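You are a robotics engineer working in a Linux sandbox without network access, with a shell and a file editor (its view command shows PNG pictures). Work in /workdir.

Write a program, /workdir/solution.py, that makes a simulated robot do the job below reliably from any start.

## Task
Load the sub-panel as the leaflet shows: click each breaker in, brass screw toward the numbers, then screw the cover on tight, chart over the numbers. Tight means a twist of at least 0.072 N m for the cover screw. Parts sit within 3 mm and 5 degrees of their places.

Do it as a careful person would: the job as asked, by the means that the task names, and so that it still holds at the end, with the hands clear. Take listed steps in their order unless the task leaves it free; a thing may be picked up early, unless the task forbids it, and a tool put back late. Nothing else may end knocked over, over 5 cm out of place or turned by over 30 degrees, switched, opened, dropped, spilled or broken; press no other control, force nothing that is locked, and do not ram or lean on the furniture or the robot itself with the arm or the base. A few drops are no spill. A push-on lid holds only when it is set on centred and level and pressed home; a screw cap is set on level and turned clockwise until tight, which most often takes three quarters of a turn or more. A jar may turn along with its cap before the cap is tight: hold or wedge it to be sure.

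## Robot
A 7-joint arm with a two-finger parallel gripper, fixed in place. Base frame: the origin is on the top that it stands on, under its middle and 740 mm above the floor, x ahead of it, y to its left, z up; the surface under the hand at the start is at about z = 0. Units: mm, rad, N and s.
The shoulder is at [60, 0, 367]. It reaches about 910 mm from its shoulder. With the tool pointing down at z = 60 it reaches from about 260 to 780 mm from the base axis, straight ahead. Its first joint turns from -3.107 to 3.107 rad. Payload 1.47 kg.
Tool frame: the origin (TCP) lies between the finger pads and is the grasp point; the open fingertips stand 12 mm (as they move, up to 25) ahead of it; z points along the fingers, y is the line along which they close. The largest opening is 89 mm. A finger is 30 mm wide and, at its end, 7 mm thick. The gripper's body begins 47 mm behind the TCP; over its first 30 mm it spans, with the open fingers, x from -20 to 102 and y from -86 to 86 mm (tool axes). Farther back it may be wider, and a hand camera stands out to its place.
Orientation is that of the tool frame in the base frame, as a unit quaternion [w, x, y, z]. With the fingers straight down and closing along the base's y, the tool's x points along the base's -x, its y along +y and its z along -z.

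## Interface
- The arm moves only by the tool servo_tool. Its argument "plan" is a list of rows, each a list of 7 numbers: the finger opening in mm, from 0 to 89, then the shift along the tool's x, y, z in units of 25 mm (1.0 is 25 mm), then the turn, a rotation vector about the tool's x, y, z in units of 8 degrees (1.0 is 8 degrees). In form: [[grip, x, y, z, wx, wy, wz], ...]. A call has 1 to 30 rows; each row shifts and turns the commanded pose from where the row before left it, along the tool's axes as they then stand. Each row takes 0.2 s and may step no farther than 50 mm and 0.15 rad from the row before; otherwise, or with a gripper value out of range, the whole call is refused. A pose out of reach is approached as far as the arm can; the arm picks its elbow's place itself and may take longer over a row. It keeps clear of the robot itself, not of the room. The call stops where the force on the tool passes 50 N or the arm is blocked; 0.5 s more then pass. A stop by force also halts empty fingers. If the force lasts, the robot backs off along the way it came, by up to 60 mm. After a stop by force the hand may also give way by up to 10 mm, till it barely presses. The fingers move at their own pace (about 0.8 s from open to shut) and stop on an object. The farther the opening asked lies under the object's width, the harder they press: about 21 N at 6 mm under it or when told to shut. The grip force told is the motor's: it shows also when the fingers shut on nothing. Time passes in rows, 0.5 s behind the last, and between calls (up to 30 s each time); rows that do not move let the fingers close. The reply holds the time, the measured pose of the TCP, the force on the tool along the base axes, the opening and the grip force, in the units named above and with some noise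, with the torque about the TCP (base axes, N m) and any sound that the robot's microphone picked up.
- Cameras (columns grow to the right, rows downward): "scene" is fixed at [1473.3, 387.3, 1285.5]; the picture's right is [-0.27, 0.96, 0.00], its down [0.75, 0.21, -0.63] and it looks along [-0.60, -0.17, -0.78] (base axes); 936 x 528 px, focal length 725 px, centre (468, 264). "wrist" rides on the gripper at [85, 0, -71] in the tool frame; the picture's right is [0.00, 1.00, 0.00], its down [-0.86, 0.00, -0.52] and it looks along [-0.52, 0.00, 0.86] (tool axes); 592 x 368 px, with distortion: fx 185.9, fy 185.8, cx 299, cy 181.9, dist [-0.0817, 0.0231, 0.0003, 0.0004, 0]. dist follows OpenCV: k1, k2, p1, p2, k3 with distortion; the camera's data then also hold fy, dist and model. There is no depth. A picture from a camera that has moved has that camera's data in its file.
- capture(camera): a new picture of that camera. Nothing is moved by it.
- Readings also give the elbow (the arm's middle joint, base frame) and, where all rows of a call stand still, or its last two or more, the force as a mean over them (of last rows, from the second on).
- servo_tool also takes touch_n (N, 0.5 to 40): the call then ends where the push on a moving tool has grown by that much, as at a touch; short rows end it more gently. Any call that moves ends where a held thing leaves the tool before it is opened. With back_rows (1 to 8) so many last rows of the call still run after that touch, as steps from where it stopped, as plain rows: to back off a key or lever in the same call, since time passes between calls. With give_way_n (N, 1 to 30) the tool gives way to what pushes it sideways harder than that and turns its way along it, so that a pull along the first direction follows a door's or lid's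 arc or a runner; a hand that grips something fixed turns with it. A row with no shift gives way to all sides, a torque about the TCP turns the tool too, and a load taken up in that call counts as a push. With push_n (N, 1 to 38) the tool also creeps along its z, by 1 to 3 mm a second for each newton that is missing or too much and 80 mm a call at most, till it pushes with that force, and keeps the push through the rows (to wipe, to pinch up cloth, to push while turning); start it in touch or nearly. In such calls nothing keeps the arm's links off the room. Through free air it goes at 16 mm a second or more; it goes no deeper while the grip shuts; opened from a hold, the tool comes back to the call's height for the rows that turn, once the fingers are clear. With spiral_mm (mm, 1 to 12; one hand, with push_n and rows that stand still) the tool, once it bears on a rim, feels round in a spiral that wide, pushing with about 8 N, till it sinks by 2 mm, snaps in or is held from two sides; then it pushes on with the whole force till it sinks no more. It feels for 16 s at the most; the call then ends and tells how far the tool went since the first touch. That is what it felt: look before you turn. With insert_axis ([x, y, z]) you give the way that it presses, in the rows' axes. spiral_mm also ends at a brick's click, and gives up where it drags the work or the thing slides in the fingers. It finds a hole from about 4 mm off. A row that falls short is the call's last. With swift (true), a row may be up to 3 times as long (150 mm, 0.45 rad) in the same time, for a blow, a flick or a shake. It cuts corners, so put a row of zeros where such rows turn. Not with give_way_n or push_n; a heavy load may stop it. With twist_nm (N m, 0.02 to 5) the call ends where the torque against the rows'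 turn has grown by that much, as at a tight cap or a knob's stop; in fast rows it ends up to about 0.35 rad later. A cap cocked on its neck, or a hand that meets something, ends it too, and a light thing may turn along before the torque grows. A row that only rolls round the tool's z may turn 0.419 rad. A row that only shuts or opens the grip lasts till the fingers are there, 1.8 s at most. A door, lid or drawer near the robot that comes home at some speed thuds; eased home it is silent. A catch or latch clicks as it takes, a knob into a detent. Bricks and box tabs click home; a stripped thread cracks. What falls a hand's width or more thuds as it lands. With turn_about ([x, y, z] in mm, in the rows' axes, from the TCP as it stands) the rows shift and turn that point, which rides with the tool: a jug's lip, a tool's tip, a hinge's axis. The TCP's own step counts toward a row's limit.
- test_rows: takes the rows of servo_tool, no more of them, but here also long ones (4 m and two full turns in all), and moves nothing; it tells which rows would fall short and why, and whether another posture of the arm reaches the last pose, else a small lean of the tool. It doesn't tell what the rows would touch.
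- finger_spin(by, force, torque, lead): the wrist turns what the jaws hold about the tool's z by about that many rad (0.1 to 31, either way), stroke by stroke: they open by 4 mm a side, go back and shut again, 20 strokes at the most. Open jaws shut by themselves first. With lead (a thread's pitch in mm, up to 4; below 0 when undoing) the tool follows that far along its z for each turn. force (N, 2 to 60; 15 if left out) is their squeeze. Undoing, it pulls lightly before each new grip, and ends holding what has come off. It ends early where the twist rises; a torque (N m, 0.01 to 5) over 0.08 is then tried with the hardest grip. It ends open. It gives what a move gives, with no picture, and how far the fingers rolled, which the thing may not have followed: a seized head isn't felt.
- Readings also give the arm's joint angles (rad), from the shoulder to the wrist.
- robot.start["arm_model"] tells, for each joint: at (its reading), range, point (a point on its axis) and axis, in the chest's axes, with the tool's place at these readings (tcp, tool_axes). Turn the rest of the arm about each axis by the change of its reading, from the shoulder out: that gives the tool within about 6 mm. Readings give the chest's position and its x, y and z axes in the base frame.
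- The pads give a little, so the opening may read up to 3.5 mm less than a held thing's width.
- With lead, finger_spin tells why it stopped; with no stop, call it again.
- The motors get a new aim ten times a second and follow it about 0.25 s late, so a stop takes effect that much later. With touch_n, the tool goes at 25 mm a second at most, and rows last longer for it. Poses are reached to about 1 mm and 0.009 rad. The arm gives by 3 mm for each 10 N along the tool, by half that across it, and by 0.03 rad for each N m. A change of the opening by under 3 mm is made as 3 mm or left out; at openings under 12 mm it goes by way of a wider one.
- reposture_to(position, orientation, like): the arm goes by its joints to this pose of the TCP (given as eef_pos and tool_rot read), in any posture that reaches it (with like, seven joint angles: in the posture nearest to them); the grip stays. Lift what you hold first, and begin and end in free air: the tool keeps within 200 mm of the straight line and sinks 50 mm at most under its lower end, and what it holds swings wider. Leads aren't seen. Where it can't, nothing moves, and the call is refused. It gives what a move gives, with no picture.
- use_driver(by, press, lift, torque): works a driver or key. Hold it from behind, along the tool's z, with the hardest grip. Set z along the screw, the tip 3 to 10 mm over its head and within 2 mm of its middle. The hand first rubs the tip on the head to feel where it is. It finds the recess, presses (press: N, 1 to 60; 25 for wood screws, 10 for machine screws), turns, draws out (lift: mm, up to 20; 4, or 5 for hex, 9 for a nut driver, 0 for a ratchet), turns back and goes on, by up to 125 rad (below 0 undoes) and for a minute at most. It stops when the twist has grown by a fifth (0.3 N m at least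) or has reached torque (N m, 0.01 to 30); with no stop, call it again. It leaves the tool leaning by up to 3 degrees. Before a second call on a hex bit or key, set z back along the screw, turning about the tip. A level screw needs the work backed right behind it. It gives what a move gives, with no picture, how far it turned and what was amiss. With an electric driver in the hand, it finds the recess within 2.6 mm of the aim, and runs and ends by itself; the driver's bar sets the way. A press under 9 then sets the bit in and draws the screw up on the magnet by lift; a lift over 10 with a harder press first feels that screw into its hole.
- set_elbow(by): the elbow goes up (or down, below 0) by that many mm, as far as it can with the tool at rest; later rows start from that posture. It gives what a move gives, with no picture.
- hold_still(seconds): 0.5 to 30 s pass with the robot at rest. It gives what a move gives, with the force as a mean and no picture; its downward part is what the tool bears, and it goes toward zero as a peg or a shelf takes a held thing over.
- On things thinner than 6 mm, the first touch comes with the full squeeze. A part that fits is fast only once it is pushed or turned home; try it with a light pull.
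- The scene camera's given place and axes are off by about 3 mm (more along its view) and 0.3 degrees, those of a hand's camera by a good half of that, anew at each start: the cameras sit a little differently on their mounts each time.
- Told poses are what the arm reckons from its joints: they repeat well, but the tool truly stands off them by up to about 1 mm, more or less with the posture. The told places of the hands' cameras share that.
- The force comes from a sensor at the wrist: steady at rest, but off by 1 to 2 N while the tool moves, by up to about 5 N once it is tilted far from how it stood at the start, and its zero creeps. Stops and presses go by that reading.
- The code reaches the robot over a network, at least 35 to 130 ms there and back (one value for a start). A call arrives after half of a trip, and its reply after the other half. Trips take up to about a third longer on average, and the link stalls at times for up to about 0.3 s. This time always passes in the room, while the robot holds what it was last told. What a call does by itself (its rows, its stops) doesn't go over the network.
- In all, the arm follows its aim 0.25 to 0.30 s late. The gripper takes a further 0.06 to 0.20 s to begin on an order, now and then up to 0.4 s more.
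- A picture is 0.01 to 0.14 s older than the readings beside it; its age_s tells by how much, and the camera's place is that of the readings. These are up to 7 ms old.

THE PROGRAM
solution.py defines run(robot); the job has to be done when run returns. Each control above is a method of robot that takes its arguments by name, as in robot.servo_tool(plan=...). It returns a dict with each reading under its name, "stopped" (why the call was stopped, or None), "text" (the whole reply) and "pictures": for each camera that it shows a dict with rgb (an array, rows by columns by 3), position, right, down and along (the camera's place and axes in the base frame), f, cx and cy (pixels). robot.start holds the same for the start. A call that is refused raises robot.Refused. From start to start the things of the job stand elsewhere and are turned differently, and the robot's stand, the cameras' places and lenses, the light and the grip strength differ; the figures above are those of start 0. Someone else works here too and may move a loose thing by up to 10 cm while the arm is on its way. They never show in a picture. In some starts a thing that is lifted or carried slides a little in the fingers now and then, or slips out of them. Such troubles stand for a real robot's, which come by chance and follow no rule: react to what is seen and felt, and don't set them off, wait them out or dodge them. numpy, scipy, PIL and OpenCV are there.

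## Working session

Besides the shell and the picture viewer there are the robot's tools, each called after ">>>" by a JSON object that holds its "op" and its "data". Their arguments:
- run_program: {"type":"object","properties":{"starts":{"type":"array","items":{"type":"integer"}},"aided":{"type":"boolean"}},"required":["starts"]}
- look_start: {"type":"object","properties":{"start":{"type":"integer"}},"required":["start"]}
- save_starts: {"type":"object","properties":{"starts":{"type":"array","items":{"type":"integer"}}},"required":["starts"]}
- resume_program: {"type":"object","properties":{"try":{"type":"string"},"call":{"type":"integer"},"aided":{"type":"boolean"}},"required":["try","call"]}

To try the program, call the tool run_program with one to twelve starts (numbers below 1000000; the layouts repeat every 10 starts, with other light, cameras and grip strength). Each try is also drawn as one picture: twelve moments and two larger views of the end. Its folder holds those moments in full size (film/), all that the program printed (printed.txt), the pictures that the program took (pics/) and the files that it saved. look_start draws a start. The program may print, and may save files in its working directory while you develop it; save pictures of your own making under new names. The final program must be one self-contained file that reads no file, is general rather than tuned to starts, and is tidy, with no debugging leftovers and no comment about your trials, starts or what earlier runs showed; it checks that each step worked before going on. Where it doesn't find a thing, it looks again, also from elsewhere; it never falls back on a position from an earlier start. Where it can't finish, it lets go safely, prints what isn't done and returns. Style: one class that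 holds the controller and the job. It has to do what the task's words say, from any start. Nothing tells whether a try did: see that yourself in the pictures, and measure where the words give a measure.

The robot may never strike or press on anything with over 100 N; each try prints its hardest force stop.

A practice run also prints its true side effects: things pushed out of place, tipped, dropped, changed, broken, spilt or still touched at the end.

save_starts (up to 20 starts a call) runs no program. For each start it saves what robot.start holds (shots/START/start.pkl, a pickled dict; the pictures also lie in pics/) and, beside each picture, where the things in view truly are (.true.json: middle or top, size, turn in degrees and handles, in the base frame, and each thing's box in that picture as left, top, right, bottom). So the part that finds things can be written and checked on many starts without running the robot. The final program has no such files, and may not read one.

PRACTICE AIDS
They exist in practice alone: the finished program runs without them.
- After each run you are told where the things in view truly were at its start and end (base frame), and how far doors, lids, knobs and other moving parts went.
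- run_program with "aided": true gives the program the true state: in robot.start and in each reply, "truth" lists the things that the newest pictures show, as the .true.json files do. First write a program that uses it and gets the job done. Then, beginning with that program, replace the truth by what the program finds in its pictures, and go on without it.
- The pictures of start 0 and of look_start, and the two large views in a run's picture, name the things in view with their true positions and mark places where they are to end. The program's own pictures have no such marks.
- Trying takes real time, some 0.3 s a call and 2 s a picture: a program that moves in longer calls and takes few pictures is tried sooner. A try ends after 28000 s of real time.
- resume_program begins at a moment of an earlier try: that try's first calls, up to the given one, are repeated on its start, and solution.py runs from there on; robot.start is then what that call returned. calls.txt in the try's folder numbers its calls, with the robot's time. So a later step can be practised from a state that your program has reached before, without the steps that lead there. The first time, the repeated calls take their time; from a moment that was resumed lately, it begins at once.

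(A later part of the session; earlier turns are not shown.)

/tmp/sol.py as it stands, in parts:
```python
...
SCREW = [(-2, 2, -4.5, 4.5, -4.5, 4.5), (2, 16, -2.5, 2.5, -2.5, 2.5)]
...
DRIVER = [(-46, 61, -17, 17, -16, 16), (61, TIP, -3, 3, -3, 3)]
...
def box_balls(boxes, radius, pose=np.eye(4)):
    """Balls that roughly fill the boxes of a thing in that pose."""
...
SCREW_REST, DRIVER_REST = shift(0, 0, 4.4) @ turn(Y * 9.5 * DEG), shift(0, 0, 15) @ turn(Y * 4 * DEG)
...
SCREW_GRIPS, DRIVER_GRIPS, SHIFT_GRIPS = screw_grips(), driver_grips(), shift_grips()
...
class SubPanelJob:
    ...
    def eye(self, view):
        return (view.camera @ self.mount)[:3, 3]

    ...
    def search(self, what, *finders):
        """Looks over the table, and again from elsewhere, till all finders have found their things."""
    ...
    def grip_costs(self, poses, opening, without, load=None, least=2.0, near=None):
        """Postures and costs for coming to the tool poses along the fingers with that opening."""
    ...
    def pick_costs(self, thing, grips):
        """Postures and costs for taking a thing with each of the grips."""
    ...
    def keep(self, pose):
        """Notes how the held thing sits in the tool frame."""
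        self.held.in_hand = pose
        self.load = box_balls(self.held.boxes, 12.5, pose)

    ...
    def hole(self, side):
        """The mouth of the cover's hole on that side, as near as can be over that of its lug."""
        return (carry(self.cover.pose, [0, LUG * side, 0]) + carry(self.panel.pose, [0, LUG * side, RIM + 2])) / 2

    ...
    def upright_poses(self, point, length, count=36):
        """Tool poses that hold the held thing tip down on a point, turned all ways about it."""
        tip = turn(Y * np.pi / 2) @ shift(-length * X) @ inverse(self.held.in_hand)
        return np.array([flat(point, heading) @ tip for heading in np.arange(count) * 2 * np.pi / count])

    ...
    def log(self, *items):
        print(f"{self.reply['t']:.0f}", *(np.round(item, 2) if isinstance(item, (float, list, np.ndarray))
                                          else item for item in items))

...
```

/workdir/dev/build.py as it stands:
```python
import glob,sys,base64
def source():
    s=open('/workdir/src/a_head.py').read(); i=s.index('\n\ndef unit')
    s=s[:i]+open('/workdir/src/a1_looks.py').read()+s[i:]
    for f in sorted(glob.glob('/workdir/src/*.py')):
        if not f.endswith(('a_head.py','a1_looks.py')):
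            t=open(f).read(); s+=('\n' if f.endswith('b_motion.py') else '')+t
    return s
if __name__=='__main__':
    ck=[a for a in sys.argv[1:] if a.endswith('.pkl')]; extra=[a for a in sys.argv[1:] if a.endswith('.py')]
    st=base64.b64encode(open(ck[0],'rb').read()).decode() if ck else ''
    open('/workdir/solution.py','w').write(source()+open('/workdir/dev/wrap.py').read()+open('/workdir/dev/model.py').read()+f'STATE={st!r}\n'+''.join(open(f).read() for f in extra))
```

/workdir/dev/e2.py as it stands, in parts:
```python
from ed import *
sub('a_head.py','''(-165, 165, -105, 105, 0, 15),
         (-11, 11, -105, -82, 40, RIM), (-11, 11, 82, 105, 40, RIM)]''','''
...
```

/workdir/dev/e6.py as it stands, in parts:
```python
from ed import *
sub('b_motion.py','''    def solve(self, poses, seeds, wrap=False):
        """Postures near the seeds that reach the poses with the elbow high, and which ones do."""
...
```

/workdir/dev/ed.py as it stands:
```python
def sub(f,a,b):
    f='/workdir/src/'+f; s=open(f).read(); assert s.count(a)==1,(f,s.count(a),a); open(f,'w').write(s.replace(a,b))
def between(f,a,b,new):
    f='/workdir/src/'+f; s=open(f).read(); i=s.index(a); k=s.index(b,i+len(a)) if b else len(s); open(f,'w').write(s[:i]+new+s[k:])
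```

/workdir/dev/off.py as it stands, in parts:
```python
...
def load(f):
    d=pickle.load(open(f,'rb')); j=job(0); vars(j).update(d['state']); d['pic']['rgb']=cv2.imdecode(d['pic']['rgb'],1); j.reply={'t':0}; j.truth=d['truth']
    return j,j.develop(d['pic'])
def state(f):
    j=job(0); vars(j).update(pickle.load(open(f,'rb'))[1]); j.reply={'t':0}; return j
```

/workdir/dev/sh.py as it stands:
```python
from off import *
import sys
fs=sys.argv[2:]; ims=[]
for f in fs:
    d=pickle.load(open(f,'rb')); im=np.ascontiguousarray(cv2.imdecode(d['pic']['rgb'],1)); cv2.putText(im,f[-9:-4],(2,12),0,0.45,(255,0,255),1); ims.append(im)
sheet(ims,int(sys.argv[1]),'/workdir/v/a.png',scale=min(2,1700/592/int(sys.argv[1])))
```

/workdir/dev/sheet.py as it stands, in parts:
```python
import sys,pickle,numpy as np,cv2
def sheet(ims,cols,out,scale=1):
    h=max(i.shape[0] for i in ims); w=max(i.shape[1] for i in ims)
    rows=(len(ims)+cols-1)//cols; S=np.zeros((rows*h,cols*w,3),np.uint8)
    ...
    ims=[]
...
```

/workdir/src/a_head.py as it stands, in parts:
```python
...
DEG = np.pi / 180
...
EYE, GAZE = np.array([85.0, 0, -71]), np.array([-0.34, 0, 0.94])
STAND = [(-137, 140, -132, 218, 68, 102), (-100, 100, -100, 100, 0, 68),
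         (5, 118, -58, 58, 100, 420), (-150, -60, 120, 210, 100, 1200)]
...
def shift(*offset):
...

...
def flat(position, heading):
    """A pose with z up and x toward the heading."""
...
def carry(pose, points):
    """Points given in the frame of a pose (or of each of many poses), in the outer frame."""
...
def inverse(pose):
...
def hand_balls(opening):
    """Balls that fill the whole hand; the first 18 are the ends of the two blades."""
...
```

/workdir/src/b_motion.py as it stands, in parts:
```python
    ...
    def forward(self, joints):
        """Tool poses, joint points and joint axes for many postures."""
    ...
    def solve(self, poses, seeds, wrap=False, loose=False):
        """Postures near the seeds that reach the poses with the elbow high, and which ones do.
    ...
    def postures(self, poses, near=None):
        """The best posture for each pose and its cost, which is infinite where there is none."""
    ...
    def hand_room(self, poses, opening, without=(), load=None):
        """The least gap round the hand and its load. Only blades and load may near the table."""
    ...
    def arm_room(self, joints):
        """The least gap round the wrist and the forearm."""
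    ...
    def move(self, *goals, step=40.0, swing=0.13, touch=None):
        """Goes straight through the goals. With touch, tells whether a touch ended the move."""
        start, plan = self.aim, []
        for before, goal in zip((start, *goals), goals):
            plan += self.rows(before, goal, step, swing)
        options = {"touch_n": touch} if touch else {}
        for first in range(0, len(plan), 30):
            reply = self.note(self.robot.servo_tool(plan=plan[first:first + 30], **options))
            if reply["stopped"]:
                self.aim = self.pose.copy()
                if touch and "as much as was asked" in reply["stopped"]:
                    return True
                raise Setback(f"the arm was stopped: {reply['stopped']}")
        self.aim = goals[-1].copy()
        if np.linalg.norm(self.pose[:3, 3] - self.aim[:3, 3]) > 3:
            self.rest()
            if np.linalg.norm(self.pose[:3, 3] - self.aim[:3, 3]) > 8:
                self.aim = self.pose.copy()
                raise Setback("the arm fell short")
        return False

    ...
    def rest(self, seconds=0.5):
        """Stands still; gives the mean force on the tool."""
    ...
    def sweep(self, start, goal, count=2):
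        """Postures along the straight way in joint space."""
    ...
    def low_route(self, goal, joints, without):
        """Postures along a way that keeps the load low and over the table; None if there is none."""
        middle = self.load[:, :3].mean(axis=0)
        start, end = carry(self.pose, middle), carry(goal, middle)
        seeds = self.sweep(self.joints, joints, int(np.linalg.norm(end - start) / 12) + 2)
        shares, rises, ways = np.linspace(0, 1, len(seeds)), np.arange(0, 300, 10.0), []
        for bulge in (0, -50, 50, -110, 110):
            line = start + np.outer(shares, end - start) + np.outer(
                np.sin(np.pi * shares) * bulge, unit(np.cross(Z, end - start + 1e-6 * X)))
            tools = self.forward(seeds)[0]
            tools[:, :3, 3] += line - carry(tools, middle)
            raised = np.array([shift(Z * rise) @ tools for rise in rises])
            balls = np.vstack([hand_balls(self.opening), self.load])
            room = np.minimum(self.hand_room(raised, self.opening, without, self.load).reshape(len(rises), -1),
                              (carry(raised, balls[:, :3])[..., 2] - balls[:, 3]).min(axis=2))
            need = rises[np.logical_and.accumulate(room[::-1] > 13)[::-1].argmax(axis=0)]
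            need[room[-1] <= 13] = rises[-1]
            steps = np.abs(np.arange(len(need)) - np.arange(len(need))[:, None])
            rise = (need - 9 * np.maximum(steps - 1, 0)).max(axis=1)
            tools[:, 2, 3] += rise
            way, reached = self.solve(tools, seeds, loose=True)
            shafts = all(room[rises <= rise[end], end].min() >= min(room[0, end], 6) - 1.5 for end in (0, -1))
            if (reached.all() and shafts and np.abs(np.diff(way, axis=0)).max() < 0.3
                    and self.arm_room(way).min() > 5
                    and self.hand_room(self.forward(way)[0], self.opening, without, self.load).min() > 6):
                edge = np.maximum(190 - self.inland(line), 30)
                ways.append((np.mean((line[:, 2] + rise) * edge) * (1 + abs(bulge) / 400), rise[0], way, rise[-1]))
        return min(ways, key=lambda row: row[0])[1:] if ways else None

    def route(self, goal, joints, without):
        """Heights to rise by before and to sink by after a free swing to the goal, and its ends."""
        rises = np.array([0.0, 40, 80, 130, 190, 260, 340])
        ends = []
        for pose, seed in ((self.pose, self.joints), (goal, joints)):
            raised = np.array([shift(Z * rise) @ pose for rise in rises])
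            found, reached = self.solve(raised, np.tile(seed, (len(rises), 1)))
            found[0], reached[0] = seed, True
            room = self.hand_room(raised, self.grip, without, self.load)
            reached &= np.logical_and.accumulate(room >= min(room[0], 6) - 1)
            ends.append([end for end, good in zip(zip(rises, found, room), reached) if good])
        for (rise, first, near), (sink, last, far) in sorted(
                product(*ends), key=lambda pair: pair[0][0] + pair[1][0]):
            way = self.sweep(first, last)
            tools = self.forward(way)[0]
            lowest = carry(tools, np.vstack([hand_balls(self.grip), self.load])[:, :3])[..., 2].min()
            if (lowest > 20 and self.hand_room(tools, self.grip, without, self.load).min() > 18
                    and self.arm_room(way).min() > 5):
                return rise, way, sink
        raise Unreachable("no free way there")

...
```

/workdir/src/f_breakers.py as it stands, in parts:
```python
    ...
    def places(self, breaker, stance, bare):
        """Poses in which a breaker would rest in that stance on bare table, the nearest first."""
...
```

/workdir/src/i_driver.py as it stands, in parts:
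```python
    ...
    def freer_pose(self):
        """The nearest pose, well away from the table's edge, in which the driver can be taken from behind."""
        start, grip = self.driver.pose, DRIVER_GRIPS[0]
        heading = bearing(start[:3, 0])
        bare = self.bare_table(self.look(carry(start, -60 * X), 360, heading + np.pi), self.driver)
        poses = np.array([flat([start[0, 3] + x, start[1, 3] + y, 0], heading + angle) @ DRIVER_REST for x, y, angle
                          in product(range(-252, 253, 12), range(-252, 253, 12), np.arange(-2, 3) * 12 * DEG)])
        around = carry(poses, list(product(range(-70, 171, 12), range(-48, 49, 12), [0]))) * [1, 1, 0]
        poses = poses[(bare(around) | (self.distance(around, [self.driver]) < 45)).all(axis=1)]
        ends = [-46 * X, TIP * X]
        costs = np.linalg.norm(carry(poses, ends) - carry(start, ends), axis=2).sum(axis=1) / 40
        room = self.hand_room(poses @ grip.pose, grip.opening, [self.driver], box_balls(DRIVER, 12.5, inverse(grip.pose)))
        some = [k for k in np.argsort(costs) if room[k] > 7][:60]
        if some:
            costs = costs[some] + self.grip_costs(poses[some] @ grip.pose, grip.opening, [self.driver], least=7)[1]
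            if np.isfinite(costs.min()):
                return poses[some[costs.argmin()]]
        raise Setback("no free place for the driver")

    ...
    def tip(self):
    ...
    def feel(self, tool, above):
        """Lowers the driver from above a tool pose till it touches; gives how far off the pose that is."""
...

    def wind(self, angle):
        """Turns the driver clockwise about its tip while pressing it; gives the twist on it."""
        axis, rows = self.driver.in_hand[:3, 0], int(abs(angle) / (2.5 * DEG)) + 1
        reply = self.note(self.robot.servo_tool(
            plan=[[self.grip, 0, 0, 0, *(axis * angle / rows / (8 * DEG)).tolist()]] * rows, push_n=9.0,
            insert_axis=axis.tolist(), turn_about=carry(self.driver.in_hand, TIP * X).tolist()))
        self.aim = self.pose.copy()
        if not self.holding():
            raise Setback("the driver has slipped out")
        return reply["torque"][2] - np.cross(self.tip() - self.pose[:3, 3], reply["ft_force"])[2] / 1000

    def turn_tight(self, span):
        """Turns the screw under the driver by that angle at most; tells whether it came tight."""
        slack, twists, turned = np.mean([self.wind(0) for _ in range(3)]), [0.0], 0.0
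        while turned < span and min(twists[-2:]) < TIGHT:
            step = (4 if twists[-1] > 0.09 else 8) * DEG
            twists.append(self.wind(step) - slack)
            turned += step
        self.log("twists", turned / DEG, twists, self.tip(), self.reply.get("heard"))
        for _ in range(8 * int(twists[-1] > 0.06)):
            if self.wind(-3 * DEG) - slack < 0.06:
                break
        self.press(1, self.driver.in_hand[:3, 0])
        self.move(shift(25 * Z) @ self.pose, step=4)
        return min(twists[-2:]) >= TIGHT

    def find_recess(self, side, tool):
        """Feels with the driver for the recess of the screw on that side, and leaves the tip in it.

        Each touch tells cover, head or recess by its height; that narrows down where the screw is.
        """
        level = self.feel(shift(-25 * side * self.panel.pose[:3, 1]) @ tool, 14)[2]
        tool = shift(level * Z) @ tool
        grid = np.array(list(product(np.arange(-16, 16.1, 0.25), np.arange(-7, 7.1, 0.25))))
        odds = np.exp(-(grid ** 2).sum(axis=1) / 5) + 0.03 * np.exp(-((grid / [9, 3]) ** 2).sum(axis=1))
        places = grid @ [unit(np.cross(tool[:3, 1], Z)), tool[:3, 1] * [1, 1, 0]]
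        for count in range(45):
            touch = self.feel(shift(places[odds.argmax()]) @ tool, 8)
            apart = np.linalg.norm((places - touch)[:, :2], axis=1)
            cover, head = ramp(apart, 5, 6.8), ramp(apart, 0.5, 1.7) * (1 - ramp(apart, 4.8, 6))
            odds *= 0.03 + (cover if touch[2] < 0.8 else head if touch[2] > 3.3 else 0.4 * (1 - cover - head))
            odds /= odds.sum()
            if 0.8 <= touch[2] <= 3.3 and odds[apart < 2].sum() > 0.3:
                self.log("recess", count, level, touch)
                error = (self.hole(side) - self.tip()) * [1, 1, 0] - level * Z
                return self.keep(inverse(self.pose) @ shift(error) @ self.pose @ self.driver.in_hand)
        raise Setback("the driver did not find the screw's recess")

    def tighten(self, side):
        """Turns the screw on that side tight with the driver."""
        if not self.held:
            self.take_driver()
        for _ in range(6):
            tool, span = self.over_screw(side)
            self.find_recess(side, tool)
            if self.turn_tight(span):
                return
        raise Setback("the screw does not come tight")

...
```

```bash
cd /workdir/dev; cat > /tmp/a.py <<'E'
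import re,sys,numpy as np
from off import *
for s,a,b,ck in ((50,1286,1381,1233),(50,1427,1521,1233),(50,1604,1697,1604),(55,1075,1168,1075)):
    L=[l for l in open(f'/workdir/runs/031_start{s}/trace.txt') if a<int(l.split()[0])<=b]
    g=lambda l,k:np.array(eval(re.search(k+r'=(\[[^]]*\])',l)[1]))
    T=np.array([g(l,'eef_pos') for l in L if 'touch_n' in l and 'stopped=' in l]); print(s,len(T),[re.search('opening=(\S+)',l)[1] for l in L if 'opening' in l][::20], T[1])
    print(' '.join(f'({d[0]:.1f},{d[1]:.1f},{d[2]:.1f})' for d in (T[1:24]-[T[1,0],T[1,1],T[0,2]])))
E
./py /tmp/a.py; awk '$1>=1263 && $1<=1292' ../runs/031_start50/trace.txt | sed "s/stopped=.*//; s/servo_tool//; s/'plan': //; s/ t=[0-9.]*//; s/'insert_axis.*]}//" | cut -c1-170 | awk 'NR%2==1'
```

```text
50 46 ['32.6', '32.6', '32.6', '32.6', '32.6'] [542.  168.9 221.5]
(0.0,0.0,0.1) (1.6,-1.1,4.2) (1.4,2.4,-0.2) (1.3,-6.0,0.2) (0.5,-7.8,0.2) (-1.1,-8.0,0.0) (-1.6,-7.4,0.0) (-2.0,-7.5,0.0) (-1.5,-8.5,-0.1) (-0.8,-7.6,0.2) (-2.2,-8.6,0.2) (-1.3,-8.6,0.2) (-1.5,-8.0,0.0) (-0.9,-7.1,0.0) (-1.7,-9.1,0.2) (-1.6,-7.4,0.1) (-1.1,-8.3,0.1) (-1.5,-8.0,0.1) (-1.2,-7.9,0.3) (-1.8,-8.6,0.2) (-1.7,-8.1,0.1) (-1.6,-8.2,0.0) (-1.1,-7.9,0.0)
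50 46 ['33.3', '33.3', '33.3', '32.6', '32.6'] [541.4 167.7 224.9]
(0.0,0.0,3.7) (1.7,0.3,4.0) (1.6,-0.1,3.9) (1.6,-0.8,3.9) (1.9,0.0,3.9) (2.3,-0.7,3.8) (2.4,1.1,3.8) (-2.0,-0.2,-0.1) (-2.7,-0.1,-0.1) (5.6,-1.7,3.9) (5.1,-1.0,3.9) (4.7,-0.9,4.0) (4.8,-1.1,3.9) (5.2,-1.0,4.0) (4.7,-0.6,3.9) (-1.6,0.0,-0.4) (3.0,-4.7,1.8) (0.1,-2.2,3.9) (0.8,-1.4,3.9) (0.7,-1.7,3.8) (0.5,-2.2,3.8) (0.6,-1.5,3.8) (0.8,-1.3,3.7)
50 46 ['32.6', '32.6', '32.6', '32.6', '32.6'] [677.9  13.5 224.2]
(0.0,0.0,4.0) (-1.3,-0.4,4.0) (-1.8,1.6,3.8) (-2.7,-0.7,4.1) (-1.8,0.1,3.9) (-2.8,1.3,4.0) (-3.0,1.3,3.9) (-3.1,0.5,4.0) (-3.0,0.4,3.9) (-2.5,1.1,4.0) (-1.8,-0.3,4.0) (-3.0,1.7,3.7) (-3.1,-0.3,3.9) (-2.9,0.9,3.9) (-1.7,0.3,3.9) (-3.2,1.4,4.1) (-2.7,1.2,4.1) (-3.3,-0.4,3.9) (-3.4,-0.4,3.9) (-2.4,1.8,4.0) (-2.8,0.8,4.2) (-2.7,0.3,3.8) (-3.9,-0.7,3.9)
55 46 ['33.1', '32.9', '32.9', '32.9', '32.9'] [680.6 -55.2 222.8]
(0.0,0.0,0.1) (0.8,-1.6,0.0) (-5.3,4.7,0.0) (-4.4,5.4,0.0) (-4.0,5.3,0.2) (-4.6,5.4,0.1) (-4.4,4.7,0.0) (-5.9,5.4,0.2) (-4.9,5.4,0.0) (-4.3,4.6,-0.1) (-4.6,5.6,0.1) (-5.5,5.7,0.2) (-4.9,5.3,0.1) (-4.7,5.8,0.0) (-4.9,5.5,0.0) (-5.1,6.1,0.2) (-5.6,4.3,0.1) (-5.0,6.0,0.1) (-4.5,5.3,0.1) (-4.3,5.6,0.0) (-4.9,6.0,0.1) (-5.3,4.3,0.1) (-5.3,5.5,0.2)
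1263  {(18, [7.0, 0.0, 14.4], 0.0), 'touch_n': 2} eef_pos=[531.4, 165.8, 224.2] ft_force=[-0.4, -0.2, -0.6] torque=[0.03, -0.03, 0.05] opening=32.6 
1265  {(1, [0.0, 0.0, 0.0], 0.0), 'push_n': 9.0,  eef_pos=[531.4, 166.0, 221.6] ft_force=[-1.7, -0.4, 6.9] torque=[-0.06, 0.19, 0.03] opening=32.6
1267  {(4, [0.0, 0.0, 0.0], 0.0), 'push_n': 9.0,  eef_pos=[533.7, 167.4, 221.5] ft_force=[-2.1, -0.4, 7.0] torque=[-0.09, 0.21, 0.04] opening=32.6
1269  {(4, [0.0, 0.0, 0.0], 0.0), 'push_n': 9.0,  eef_pos=[537.0, 168.4, 221.4] ft_force=[-2.6, -0.1, 9.2] torque=[0.0, 0.21, 0.08] opening=32.6
1271  {(4, [0.0, 0.0, 0.0], 0.0), 'push_n': 9.0,  eef_pos=[541.2, 167.9, 221.6] ft_force=[-1.9, -0.1, 8.7] torque=[0.04, 0.12, 0.05] opening=32.6
1273  {(4, [0.0, 0.0, 0.0], 0.0), 'push_n': 9.0,  eef_pos=[545.9, 167.6, 221.6] ft_force=[-1.9, -0.6, 7.9] torque=[0.09, 0.11, 0.07] opening=32.6
1275  {(4, [0.0, 0.0, 0.0], 0.0), 'push_n': 9.0,  eef_pos=[548.2, 165.6, 221.4] ft_force=[-1.3, -0.3, 8.1] torque=[0.09, 0.14, 0.05] opening=32.6
1277  {(4, [0.0, 0.0, 0.0], 0.0), 'push_n': 9.0,  eef_pos=[550.6, 162.4, 221.5] ft_force=[-1.1, -0.8, 8.0] torque=[0.29, 0.07, 0.0] opening=32.6
1279  {(4, [0.0, 0.0, 0.0], 0.0), 'push_n': 9.0,  eef_pos=[553.2, 159.1, 221.6] ft_force=[-0.7, -0.6, 7.6] torque=[0.2, -0.01, 0.01] opening=32.6
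1281  {(4, [0.0, 0.0, 0.0], 0.0), 'push_n': 9.0,  eef_pos=[553.5, 154.9, 221.5] ft_force=[-0.6, -1.1, 7.7] torque=[0.23, -0.03, -0.01] opening=32.6
1283  {(4, [0.0, 0.0, 0.0], 0.0), 'push_n': 9.0,  eef_pos=[553.7, 150.7, 221.6] ft_force=[-0.2, -0.7, 7.8] torque=[0.22, -0.05, -0.01] opening=32.6
1285  {(4, [0.0, 0.0, 0.0], 0.0), 'push_n': 9.0,  eef_pos=[552.2, 146.9, 221.4] ft_force=[-0.5, -1.4, 7.2] torque=[0.06, -0.06, 0.01] opening=32.6
1287  {(4, [0.0, 0.0, 0.0], 0.0), 'push_n': 1.0,  eef_pos=[549.1, 144.4, 221.8] ft_force=[0.5, -0.8, -0.4] torque=[0.1, -0.3, -0.06] opening=32.6
1289  {(25, [-3.9, -26.7, -3.2], 0.0)} eef_pos=[544.2, 169.8, 253.0] ft_force=[-0.4, -0.5, 0.0] torque=[0.13, -0.09, 0.06] opening=32.6
1291  {(30, [11.5, 0.1, 23.6], 0.0), 'touch_n': 2} eef_pos=[562.1, 151.9, 221.4] ft_force=[-0.7, -0.9, 1.0] torque=[0.11, -0.11, 0.08] opening=32.6 /tmp/a.py:6: SyntaxWarning: invalid escape sequence '\S'
  T=np.array([g(l,'eef_pos') for l in L if 'touch_n' in l and 'stopped=' in l]); print(s,len(T),[re.search('opening=(\S+)',l)[1] for l in L if 'opening' in l][::20], T[1])
```

```bash
cd /workdir/dev; f(){ awk -v a=$2 -v b=$3 '$1>=a && $1<=b' ../runs/031_start$1/trace.txt | sed "s/torque=[^]]*]//; s/stopped=.*/STOP/; s/servo_tool//; s/'plan': //; s/ t=[0-9.]*//; s/opening=[0-9.]*//; s/'insert_axis.*]}//" | cut -c1-150; echo; }; f 55 1075 1092; f 50 1606 1622; sed -n '1085,1086p' ../runs/031_start55/calls.txt | cut -c1-600
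```

```text
1075  {(7, [-10.8, -0.0, -22.9], 0.0)} eef_pos=[551.3, 87.0, 248.4] ft_force=[2.0, -0.7, -0.9]  
1076  {(10, [147.3, 86.7, -74.4], 0.0)} eef_pos=[681.3, -54.8, 252.1] ft_force=[2.1, -0.7, -1.3]  
1077  {(5, [-15.4, 2.0, 25.3], 0.0)} eef_pos=[663.3, -37.7, 235.8] ft_force=[2.2, -0.3, -1.2]  
1078  {(30, [11.4, -0.0, 23.6], 0.0), 'touch_n': 2} eef_pos=[663.7, -37.4, 222.7] ft_force=[2.1, -0.8, 0.3]   STOP
1079  {(4, [18.9, -1.0, -18.0], 0.0)} eef_pos=[681.1, -55.7, 231.0] ft_force=[2.1, -0.6, -0.9]  
1080  {(18, [7.0, -0.0, 14.4], 0.0), 'touch_n': 2} eef_pos=[680.6, -55.2, 222.8] ft_force=[2.2, -0.6, 0.4]   STOP
1081  {(2, [-3.2, 0.3, -7.2], 0.0)} eef_pos=[680.7, -56.6, 230.0] ft_force=[2.0, -0.7, -0.9]  
1082  {(18, [7.0, -0.0, 14.4], 0.0), 'touch_n': 2} eef_pos=[681.4, -56.8, 222.7] ft_force=[2.1, -0.5, 0.5]   STOP
1083  {(2, [-11.3, -0.2, -3.4], 0.0)} eef_pos=[675.5, -50.6, 230.6] ft_force=[2.2, -0.8, -0.9]  
1084  {(18, [7.0, -0.0, 14.4], 0.0), 'touch_n': 2} eef_pos=[675.3, -50.5, 222.7] ft_force=[2.1, -0.5, 0.5]   STOP
1085  {(2, [-3.4, -0.7, -7.2], 0.0)} eef_pos=[676.5, -49.7, 230.8] ft_force=[2.1, -0.6, -0.8]  
1086  {(18, [7.0, -0.0, 14.4], 0.0), 'touch_n': 2} eef_pos=[676.2, -49.8, 222.7] ft_force=[2.0, -0.8, 0.7]   STOP
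1087  {(2, [-3.5, 0.4, -7.2], 0.0)} eef_pos=[676.1, -49.7, 230.6] ft_force=[2.1, -0.7, -0.6]  
1088  {(18, [7.0, -0.0, 14.4], 0.0), 'touch_n': 2} eef_pos=[676.6, -49.9, 222.9] ft_force=[2.0, -0.5, 0.6]   STOP
1089  {(2, [-3.7, 0.6, -6.9], 0.0)} eef_pos=[675.6, -50.0, 230.3] ft_force=[2.1, -0.5, -0.6]  
1090  {(18, [7.0, -0.0, 14.4], 0.0), 'touch_n': 2} eef_pos=[676.0, -49.8, 222.8] ft_force=[2.1, -0.5, 0.6]   STOP
1091  {(2, [-3.3, 0.2, -7.2], 0.0)} eef_pos=[675.7, -50.4, 231.5] ft_force=[2.0, -0.6, -0.5]  
1092  {(18, [7.0, -0.0, 14.4], 0.0), 'touch_n': 2} eef_pos=[676.2, -50.5, 222.7] ft_force=[1.9, -0.8, 0.5]   STOP

1606  {(5, [-15.4, -2.2, 25.3], 0.0)} eef_pos=[657.2, 31.2, 232.9] ft_force=[0.0, -1.2, 0.3]  
1607  {(30, [11.5, 0.0, 23.6], 0.0), 'touch_n': 2} eef_pos=[657.9, 31.2, 220.2] ft_force=[-0.3, -1.4, 1.7]   STOP
1608  {(4, [20.0, 1.1, -18.6], 0.0)} eef_pos=[677.6, 13.6, 227.5] ft_force=[-0.3, -1.2, 0.1]  
1609  {(18, [7.0, 0.0, 14.4], 0.0), 'touch_n': 2} eef_pos=[677.9, 13.5, 224.2] ft_force=[0.0, -1.2, 1.5]   STOP
1610  {(2, [-3.0, 1.0, -3.0], 0.0)} eef_pos=[676.9, 13.2, 228.4] ft_force=[-0.1, -1.4, 0.3]  
1611  {(18, [7.0, 0.0, 14.4], 0.0), 'touch_n': 2} eef_pos=[676.6, 13.1, 224.2] ft_force=[-0.2, -1.3, 1.6]   STOP
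1612  {(2, [-2.5, -0.3, -3.2], 0.0)} eef_pos=[675.7, 15.2, 228.3] ft_force=[-0.1, -1.2, 0.2]  
1613  {(18, [7.0, 0.0, 14.4], 0.0), 'touch_n': 2} eef_pos=[676.1, 15.1, 224.0] ft_force=[0.1, -0.5, 0.7]   STOP
1614  {(2, [-0.9, 1.6, -4.3], 0.0)} eef_pos=[675.1, 12.5, 228.3] ft_force=[-0.2, -1.1, 0.2]  
1615  {(18, [7.0, 0.0, 14.4], 0.0), 'touch_n': 2} eef_pos=[675.2, 12.8, 224.3] ft_force=[-0.1, -1.5, 0.8]   STOP
1616  {(2, [-2.6, -1.3, -3.1], 0.0)} eef_pos=[675.8, 14.0, 228.0] ft_force=[0.0, -1.2, 0.1]  
1617  {(18, [7.0, 0.0, 14.4], 0.0), 'touch_n': 2} eef_pos=[676.1, 13.6, 224.1] ft_force=[0.2, -1.1, 1.3]   STOP
1618  {(2, [-2.9, -0.1, -3.2], 0.0)} eef_pos=[674.8, 14.9, 228.2] ft_force=[-0.4, -1.2, 0.3]  
1619  {(18, [7.0, 0.0, 14.4], 0.0), 'touch_n': 2} eef_pos=[675.1, 14.8, 224.2] ft_force=[-0.1, -1.1, 1.5]   STOP
1620  {(2, [-1.4, 0.2, -3.8], 0.0)} eef_pos=[675.0, 14.8, 228.1] ft_force=[0.2, -1.2, 0.1]  
1621  {(18, [7.0, 0.0, 14.4], 0.0), 'touch_n': 2} eef_pos=[674.9, 14.8, 224.1] ft_force=[0.1, -1.2, 1.8]   STOP
1622  {(2, [-1.3, 0.3, -3.9], 0.0)} eef_pos=[674.7, 13.8, 228.6] ft_force=[-0.2, -1.1, 0.1]  

1085 1939.1 s servo_tool
1086 1942.0 s servo_tool
```

```bash
cd /workdir/dev; cat > /tmp/a.py <<'E'
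import re,sys,numpy as np
from off import *
sk=lambda v:np.cross(np.eye(3),v)
for s in (50,55,53):
    L={int(l.split()[0]):l for l in open(f'/workdir/runs/031_start{s}/trace.txt')}
    g=lambda l,k:np.array(eval(re.search(k+r'=(\[[^]]*\]|[0-9.]+)',l)[1]))
    D=[]
    for f in sorted(glob.glob(f'/workdir/runs/031_start{s}/v*.pkl')):
        st=pickle.load(open(f,'rb'))['state']; l=L[int(f[-8:-4])-1]
        if st['held'] is None: D.append((st['pose'][:3,:3],g(l,'ft_force'),g(l,'torque'),g(l,' t'),st['joints']))
    R=np.array([d[0] for d in D]); F=np.array([d[1] for d in D]); T=np.array([d[2] for d in D]); t=np.array([d[3] for d in D])/1000
    def fit(cols,y,name):
        A=np.concatenate(cols,2).reshape(-1,sum(c.shape[2] for c in cols)); x=np.linalg.lstsq(A,y.ravel(),rcond=None)[0]
        print(s,len(D),name,'res',(y-(A@x).reshape(-1,3)).std(0).round(3),'raw',y.std(0).round(2),x.round(3))
    I=np.tile(np.eye(3),(len(D),1,1)); tt=t[:,None,None]
    fit([I,I*tt],F,'F base'); fit([R,R*tt],F,'F tool'); fit([I,R,I*tt,R*tt],F,'F both')
    lev=np.cross(R[:,:,2],F)[...,None]; gr=np.array([sk(Z)@r for r in R])
    fit([I,R,I*tt,R*tt],T,'T'); fit([I,R,I*tt,R*tt,gr],T,'T+g'); fit([I,R,I*tt,R*tt,gr,lev],T,'T+g+lever')
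E
./py /tmp/a.py
```

```text
50 160 F base res [0.25 0.21 0.23] raw [0.27 0.26 0.33] [ 0.38 -0.15  0.02 -0.14 -0.19  0.29]
50 160 F tool res [0.28 0.29 0.23] raw [0.27 0.26 0.33] [ 0.09  0.02 -0.    0.06  0.15 -0.3 ]
50 160 F both res [0.24 0.21 0.23] raw [0.27 0.26 0.33] [ 0.38 -0.12 -0.24  0.05  0.07 -0.26 -0.14 -0.22  0.36 -0.02 -0.06  0.06]
50 160 T res [0.03 0.04 0.02] raw [0.04 0.05 0.02] [ 0.01  0.07  0.01 -0.   -0.    0.01  0.03 -0.01 -0.05  0.01 -0.01 -0.05]
50 160 T+g res [0.03 0.04 0.01] raw [0.04 0.05 0.02] [ 0.01  0.07  0.01 -0.01 -0.29  0.01  0.03 -0.01 -0.05  0.01 -0.01 -0.05 -0.31  0.01  0.01]
50 160 T+g+lever res [0.01 0.01 0.02] raw [0.04 0.05 0.02] [-0.01  0.01 -0.04 -0.02 -0.07 -0.04  0.    0.   -0.    0.    0.   -0.01 -0.08  0.02  0.01 -0.15]
55 125 F base res [0.32 0.35 2.6 ] raw [0.89 0.45 2.68] [-0.14 -0.   -0.21  1.   -0.34  0.76]
55 125 F tool res [0.68 0.75 2.64] raw [0.89 0.45 2.68] [-0.14 -0.07  0.12  0.73  0.3  -0.51]
55 125 F both res [0.32 0.37 2.58] raw [0.89 0.45 2.68] [-0.23  0.02 -0.81  0.41  0.06 -0.51  1.17 -0.32  1.46 -0.5   0.03  0.59]
55 125 T res [0.1  0.03 0.04] raw [0.12 0.13 0.04] [ 0.02 -0.01 -0.01  0.    0.   -0.01  0.02  0.13  0.    0.02 -0.04 -0.01]
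55 125 T+g res [0.1  0.03 0.04] raw [0.12 0.13 0.04] [ 0.01 -0.01 -0.    0.08 -0.35  0.01  0.02  0.13 -0.    0.02 -0.03 -0.01 -0.32 -0.08 -0.16]
55 125 T+g+lever res [0.09 0.04 0.05] raw [0.12 0.13 0.04] [ 0.01 -0.02  0.02  0.11 -0.33  0.05  0.04  0.19 -0.04  0.03 -0.03 -0.05 -0.3  -0.12 -0.11  0.05]
53 75 F base res [0.16 0.26 0.23] raw [0.16 0.27 0.26] [-0.2   0.04 -0.21 -0.01 -0.17 -0.25]
53 75 F tool res [0.17 0.26 0.23] raw [0.16 0.27 0.26] [-0.08  0.13  0.19 -0.13  0.02  0.23]
53 75 F both res [0.16 0.24 0.23] raw [0.16 0.27 0.26] [-0.18  0.07 -0.22  0.02  0.12 -0.01 -0.01 -0.19 -0.04 -0.08 -0.04  0.2 ]
53 75 T res [0.03 0.02 0.01] raw [0.04 0.03 0.01] [-0.01 -0.04  0.1  -0.01  0.01  0.1   0.03  0.02 -0.11  0.03  0.01 -0.12]
53 75 T+g res [0.03 0.02 0.01] raw [0.04 0.03 0.01] [-0.01 -0.04  0.1  -0.02  0.27  0.09  0.04  0.02 -0.11  0.03  0.02 -0.12  0.27  0.02  0.04]
53 75 T+g+lever res [0.01 0.01 0.01] raw [0.04 0.03 0.01] [ 0.   -0.01 -0.   -0.01  0.09 -0.01  0.01  0.02  0.03 -0.01  0.    0.01  0.08  0.02  0.02 -0.13]
```

```bash
cd /workdir/dev; cat > /tmp/e.py <<'E'
from ed import *
sub('i_driver.py','''            touch = self.feel(shift(places[odds.argmax()]) @ tool, 8)
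''','''            touch = places[odds.argmax()] + self.feel(shift(places[odds.argmax()]) @ tool, 8)
''')
between('i_driver.py','    def wind(','        axis, rows =','''    def wind(self, angle, zero):
        """Turns the driver clockwise about its tip while pressing it; gives the twist on it.

        zero is what the force reads in free air; it shows in the torque by the sensor's lever.
        """
''')
sub('i_driver.py','''        return reply["torque"][2] - np.cross(self.tip() - self.pose[:3, 3], reply["ft_force"])[2] / 1000
''','''        aside = np.cross(self.tip() - self.pose[:3, 3], reply["ft_force"] - zero) + np.cross(self.pose[:3, :3] @ SENSOR, zero)
        return reply["torque"][2] - aside[2] / 1000
''')
sub('i_driver.py','def turn_tight(self, span):','def turn_tight(self, span, zero):')
sub('i_driver.py','self.wind(0) for','self.wind(0, zero) for')
sub('i_driver.py','self.wind(step)','self.wind(step, zero)')
sub('i_driver.py','self.wind(-3 * DEG)','self.wind(-3 * DEG, zero)')
sub('i_driver.py','''            self.find_recess(side, tool)
            if self.turn_tight(span):''','''            zero = self.rest(1.5)
            self.find_recess(side, tool)
            if self.turn_tight(span, zero):''')
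sub('a_head.py','''STAND = [''','''SENSOR = np.array([0, 0, -140.0])
STAND = [''')
sub('i_driver.py','self.log("twists", turned / DEG,','self.log("twists", turned / DEG, slack, zero,')
E
./py /tmp/e.py; cat > /tmp/a.py <<'E'
from off import *
j=state('/workdir/runs/031_start55/ck_1294.pkl'); j.walls=[]; j.table=SimpleNamespace(pose=flat([502,121,0],np.pi/4))
goal=shift(25*Z)@j.held.origin@inverse(j.held.in_hand)
print(j.joints, j.held.origin[:3,3], goal[:3])
(q,),(c,)=j.postures(goal); print(q,c, j.hand_room(goal,j.grip,(),j.load), j.hand_room(goal,j.opening), j.arm_room(q[None]))
print(j.low_route(goal,q,()))
rises=np.array([0.0, 40, 80, 130, 190, 260, 340]); ends=[]
for pose,seed in ((j.pose,j.joints),(goal,q)):
    raised=np.array([shift(Z*r)@pose for r in rises]); found,reached=j.solve(raised,np.tile(seed,(7,1))); print(reached,j.hand_room(raised,j.grip,(),j.load)); print(found); ends.append(found)
for a in ends[0][:6]:
    print([ (lambda w,t:(int(carry(t,np.vstack([hand_balls(j.grip),j.load])[:,:3])[...,2].min()),int(j.hand_room(t,j.grip,(),j.load).min()),int(j.arm_room(w).min())))(j.sweep(a,b),j.forward(j.sweep(a,b))[0]) for b in ends[1]])
E
./py /tmp/a.py
```

```text
[-0.11  0.63 -0.22  1.43  0.61  1.26  1.11] [ 440.52 -238.59   14.61] [[   0.45    0.44    0.78  447.11]
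 [   0.22   -0.9     0.38 -235.66]
 [   0.87    0.     -0.5    58.43]]
[-1.14  1.11  0.01  1.96 -1.64 -1.05  0.09] 3.167813374578256 [7.39] [49.57] [57.88]
None
[ True  True  True  True  True False False] [ 27.14  67.14 107.14 157.14 216.76 281.49 357.88]
[[-0.26  0.62 -0.    1.44  0.49  1.22  1.18]
 [-0.27  0.58 -0.    1.39  0.47  1.3   1.22]
 [-0.28  0.56 -0.    1.31  0.46  1.39  1.26]
 [-0.28  0.56 -0.    1.18  0.45  1.51  1.32]
 [-0.29  0.6  -0.    0.94  0.45  1.69  1.39]
 [-0.33  1.06  0.21  0.05  0.34  2.16  1.65]
 [-0.35  0.84  0.12  0.18  0.42  2.15  1.63]]
[ True  True  True  True  True  True  True] [  7.39   4.33  38.58  88.23 148.12 217.07 271.16]
[[-1.14  1.11  0.    1.96 -1.64 -1.05  0.09]
 [-1.13  0.98 -0.    2.03 -1.66 -1.06  0.15]
 [-1.13  0.86 -0.    2.08 -1.7  -1.07  0.22]
 [-1.12  0.72 -0.    2.12 -1.75 -1.08  0.34]
 [-1.12  0.56 -0.    2.13 -1.82 -1.11  0.51]
 [-1.11  0.4  -0.    2.09 -1.91 -1.16  0.72]
 [-1.09  0.27 -0.    1.97 -1.99 -1.25  0.98]]
[(-41, 7, 57), (0, 4, 98), (39, 17, 139), (57, 19, 191), (73, 21, 214), (85, 24, 218), (93, 26, 230)]
[(-36, 7, 57), (4, 4, 98), (50, 38, 139), (88, 57, 191), (106, 59, 214), (121, 61, 218), (131, 64, 230)]
[(-33, 7, 57), (8, 4, 98), (54, 38, 139), (116, 84, 191), (140, 96, 214), (157, 100, 218), (168, 103, 230)]
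[(-31, 7, 57), (10, 4, 98), (56, 38, 139), (119, 84, 191), (181, 142, 214), (201, 147, 218), (215, 152, 230)]
[(-31, 7, 57), (11, 4, 98), (58, 38, 139), (120, 84, 191), (199, 145, 214), (253, 205, 218), (270, 209, 230)]
[(-43, 7, 57), (1, 4, 98), (49, 37, 139), (114, 83, 191), (194, 144, 214), (278, 217, 218), (296, 231, 221)]
```

```bash
cd /workdir/dev; cat > /tmp/e.py <<'E'
from ed import *
sub('b_motion.py','room >= min(room[0], 6) - 1)','room >= min(room[0] - 1, 2.5))')
sub('b_motion.py','>= min(room[0, end], 6) - 1.5 for','>= min(room[0, end] - 1.5, 2.5) for')
sub('i_driver.py','''        room = self.hand_room(poses @ grip.pose, grip.opening, [self.driver], box_balls(DRIVER, 12.5, inverse(grip.pose)))
''','''        load = box_balls(DRIVER, 12.5, inverse(grip.pose)) + [0, 0, 0, 8]
        room = self.hand_room(poses @ grip.pose, grip.opening, [self.driver], load)
''')
E
./py /tmp/e.py; awk '$1>=695 && $1<=870' ../runs/031_start52/log.txt | cut -c1-150 | grep -v "again\|breakers\|screw 0"; cat > /tmp/a.py <<'E'
from off import *
j,v=load('/workdir/runs/031_start52/v0854.pkl'); j.walls=[]; j.table=SimpleNamespace(pose=flat([492,-120,0],0)); j.clicked=10
screw=SimpleNamespace(pose=flat([33,-319.5,0],-51.76*DEG)@SCREW_REST,boxes=SCREW,grip=SCREW_GRIPS[0])
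q,c=j.pick_costs(screw,SCREW_GRIPS[:1]); print(q,c)
j.pose=screw.pose@SCREW_GRIPS[0].pose; j.joints=q[0]; j.held=screw; j.keep(inverse(j.pose)@screw.pose); j.opening=8.7; j.grip=0
for side in (1,-1):
    poses=j.upright_poses(j.hole(side),16); print(j.hole(side))
    print(j.grip_costs(poses,22,[j.cover])[1]); print(j.hand_room(shift(-9*Z)@poses,22)); print(j.postures(poses)[1])
E
./py /tmp/a.py
```

```text
695 t1038 specks [   0.96   30.   -324.      0.95   76.   -204.      0.85  176.     34.      0.84  206.     34.      0.83  246.     34.      0.82  138
709 t1069 felt 0.6
712 t1072 carry True 20.0 39 0.0 0.03 123.21
717 t1079 insert [ 0.93  0.34 -0.17] [-1.17  1.14  0.    2.19 -1.48 -1.42 -0.19] 8.8
723 t1086 probe [ 0.74  0.96 -7.41] 8.8
734 t1101 head 9.44
734 t1101 CHECKPOINT 734 stage 13
742 t1114 SETBACK no place to lay the screw down
772 t1155 SETBACK no place to lay the screw down
803 t1196 SETBACK no place to lay the screw down
833 t1236 free screw 9 [-0.45  0.   -0.89] [  33.  -319.5    4.4]
838 t1244 felt 0.1
841 t1247 carry True 20.0 12 0.0 0.74 55.5
859 t1279 felt 0.2
861 t1281 SETBACK no pose for this is within reach
863 t1284 carry True 20.0 4 2.0 0.05 54.09
[[-1.68  0.19  0.    2.79  0.    0.16  2.37]] [2.2]
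[ 442.8  -192.44   68.06]
[ inf  inf  inf  inf  inf  inf  inf  inf  inf  inf  inf  inf  inf  inf 7.53 7.96  inf  inf 3.82  inf 3.99 4.07 4.41  inf 4.86 4.8  5.53  inf  inf  inf  inf  inf  inf  inf  inf  inf]
[-19.   -19.   -19.   -19.   -20.63 -19.51 -22.99 -19.   -19.   -20.04 -19.    -5.63   2.21   2.22   2.22   2.22   2.22   2.16   2.21   2.21   2.21   2.2    2.2    2.2    2.2    2.2    0.59 -19.
 -19.   -19.   -19.12 -22.57 -19.73 -20.53 -19.   -19.  ]
[ inf  inf 3.09 2.9  2.81 2.8  2.84 2.95 3.12 3.53  inf  inf 6.12 4.25 5.01 4.97 4.13 3.52 3.31 3.72 3.47 3.55 3.89 4.39 4.34 4.28 4.3  4.38 4.54 4.82  inf  inf  inf  inf  inf  inf]
[ 628.73 -176.66   67.93]
[ inf  inf  inf  inf  inf  inf  inf  inf 4.08  inf  inf  inf  inf  inf  inf  inf  inf  inf  inf  inf  inf  inf  inf  inf  inf  inf  inf  inf  inf  inf  inf  inf  inf  inf  inf  inf]
[  2.34   2.33   2.33   2.33   2.33   2.33   2.32   2.32   0.11 -19.   -31.17 -20.53 -19.74 -22.94 -20.85 -20.86 -20.91 -19.   -19.   -19.   -19.   -20.94 -20.82 -21.03 -22.84 -19.04 -19.   -19.
 -19.     0.81   2.34   2.34   2.35   2.35   2.35   2.34]
[ inf  inf  inf  inf  inf  inf  inf 3.16 2.92  inf 2.74 3.01 3.43 7.57 6.11 5.69 5.15 3.68 3.58 3.41 3.31 4.81 4.38 4.3  4.38 4.54  inf  inf  inf  inf  inf  inf  inf  inf  inf  inf]
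```

```bash
cd /workdir/dev; R=../runs/031_start58; sed -n '/stage 9/,$p' $R/log.txt | grep -v "carry\|again" | cut -c1-150 | head -40; ls $R/v* | tail -50 | xargs -n1 basename | tr '\n' ' '
```

```text
393 t652 CHECKPOINT 393 stage 9
396 t654 inspect red lying 0.99 0.15 [-0.25  0.08  0.  ]
396 t654 set upright 60.0 42 [ 509.77 -145.04]
404 t667 no hop 0 10 30 [ 0.04  0.   -0.04 -0.02  0.07  0.03 -0.05]
411 t675 held 0.85 [-0.15  0.41  0.06] [ 0.17  0.06 -0.2 ]
419 t686 inspect red upright 0.0 1.0 [0. 0. 0.]
419 t686 SETBACK a breaker is not where it was
440 t709 breakers 2 of 2
443 t719 inspect blue lying 0.93 0.02 [-0.62 -0.09  0.  ]
443 t719 inspect red lying 0.54 0.0 [-0.11  1.37  0.  ]
443 t719 SETBACK a breaker is not where it was
464 t741 breakers 2 of 2
467 t752 inspect blue lying 0.91 0.49 [-0.27  0.45  0.  ]
467 t752 inspect red lying 0.28 1.0 [1.66 0.48 0.  ]
467 t752 SETBACK a breaker is not where it was
488 t773 breakers 2 of 2
491 t785 inspect blue lying 0.84 0.62 [-0.42  0.09  0.  ]
491 t785 inspect red lying 0.39 0.71 [2.04 2.32 0.  ]
491 t785 SETBACK a breaker is not where it was
513 t809 breakers 2 of 2
516 t820 inspect blue lying 0.82 0.56 [-0.16  0.03  0.  ]
516 t820 inspect red lying 0.38 0.59 [2.9  2.33 0.  ]
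516 t820 SETBACK a breaker is not where it was
538 t844 breakers 2 of 2
541 t855 inspect blue lying 0.88 0.51 [0.12 0.3  0.  ]
541 t855 inspect red lying 0.31 0.85 [1.78 1.1  0.  ]
541 t855 SETBACK a breaker is not where it was
546 t862 END 546.09 97.97
v0281.pkl v0292.pkl v0302.pkl v0310.pkl v0322.pkl v0332.pkl v0341.pkl v0354.pkl v0366.pkl v0376.pkl v0385.pkl v0396.pkl v0411.pkl v0419.pkl v0425.pkl v0428.pkl v0431.pkl v0434.pkl v0437.pkl v0440.pkl v0443.pkl v0449.pkl v0452.pkl v0455.pkl v0458.pkl v0461.pkl v0464.pkl v0467.pkl v0473.pkl v0476.pkl v0479.pkl v0482.pkl v0485.pkl v0488.pkl v0491.pkl v0498.pkl v0501.pkl v0504.pkl v0507.pkl v0510.pkl v0513.pkl v0516.pkl v0523.pkl v0526.pkl v0529.pkl v0532.pkl v0535.pkl v0538.pkl v0541.pkl v0546.pkl 
```

```bash
cd /workdir/dev; R=../runs/031_start58; ./py sh.py 3 $R/v0396.pkl $R/v0411.pkl $R/v0419.pkl $R/v0443.pkl $R/v0467.pkl $R/v0541.pkl;  awk '$1>=408 && $1<=419' $R/trace.txt | sed "s/torque=[^]]*]//; s/stopped=.*/STOP/; s/servo_tool//; s/'plan': //; s/ t=[0-9.]*//" | cut -c1-150
```

```text
408 reposture_to {} eef_pos=[501.9, -147.4, 96.8] ft_force=[0.8, -0.7, -2.3]  opening=42.0
409 reposture_to {} eef_pos=[494.4, -154.0, 98.4] ft_force=[0.4, -1.2, -1.9]  opening=42.0
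410 hold_still {'seconds': 0.5} eef_pos=[494.4, -154.3, 98.0] ft_force=[0.6, -0.7, -1.9]  opening=42.0
411 capture {'camera': 'wrist'}
412  {(1, [0.1, 0.1, -0.0], 0.0)} eef_pos=[494.4, -154.3, 97.9] ft_force=[0.5, -0.7, -2.0]  opening=42.0
413  {(2, [13.0, -0.0, 7.5], 0.0), 'touch_n': 4} eef_pos=[494.7, -154.2, 82.8] ft_force=[0.6, -1.0, -2.0]  opening=42.0
414  {(10, [13.0, -0.0, 7.5], 0.0), 'touch_n': 2.5} eef_pos=[494.9, -154.9, 82.2] ft_force=[1.0, -1.4, -0.1]  opening=42.0 STOP
415  {(1, [0.0, 0.0, 0.0], 56.0)} eef_pos=[495.0, -153.8, 82.3] ft_force=[0.5, -0.9, -0.8]  opening=56.4
416  {(3, [-0.0, -0.0, -45.0], 56.0)} eef_pos=[460.6, -173.2, 104.8] ft_force=[0.4, -0.8, -0.9]  opening=56.4
417 reposture_to {} eef_pos=[482.2, -193.4, 126.7] ft_force=[-0.1, -0.3, -0.7]  opening=56.4
418 hold_still {'seconds': 0.5} eef_pos=[481.9, -193.3, 126.5] ft_force=[0.0, -0.4, -0.7]  opening=56.4
419 capture {'camera': 'wrist'}
```

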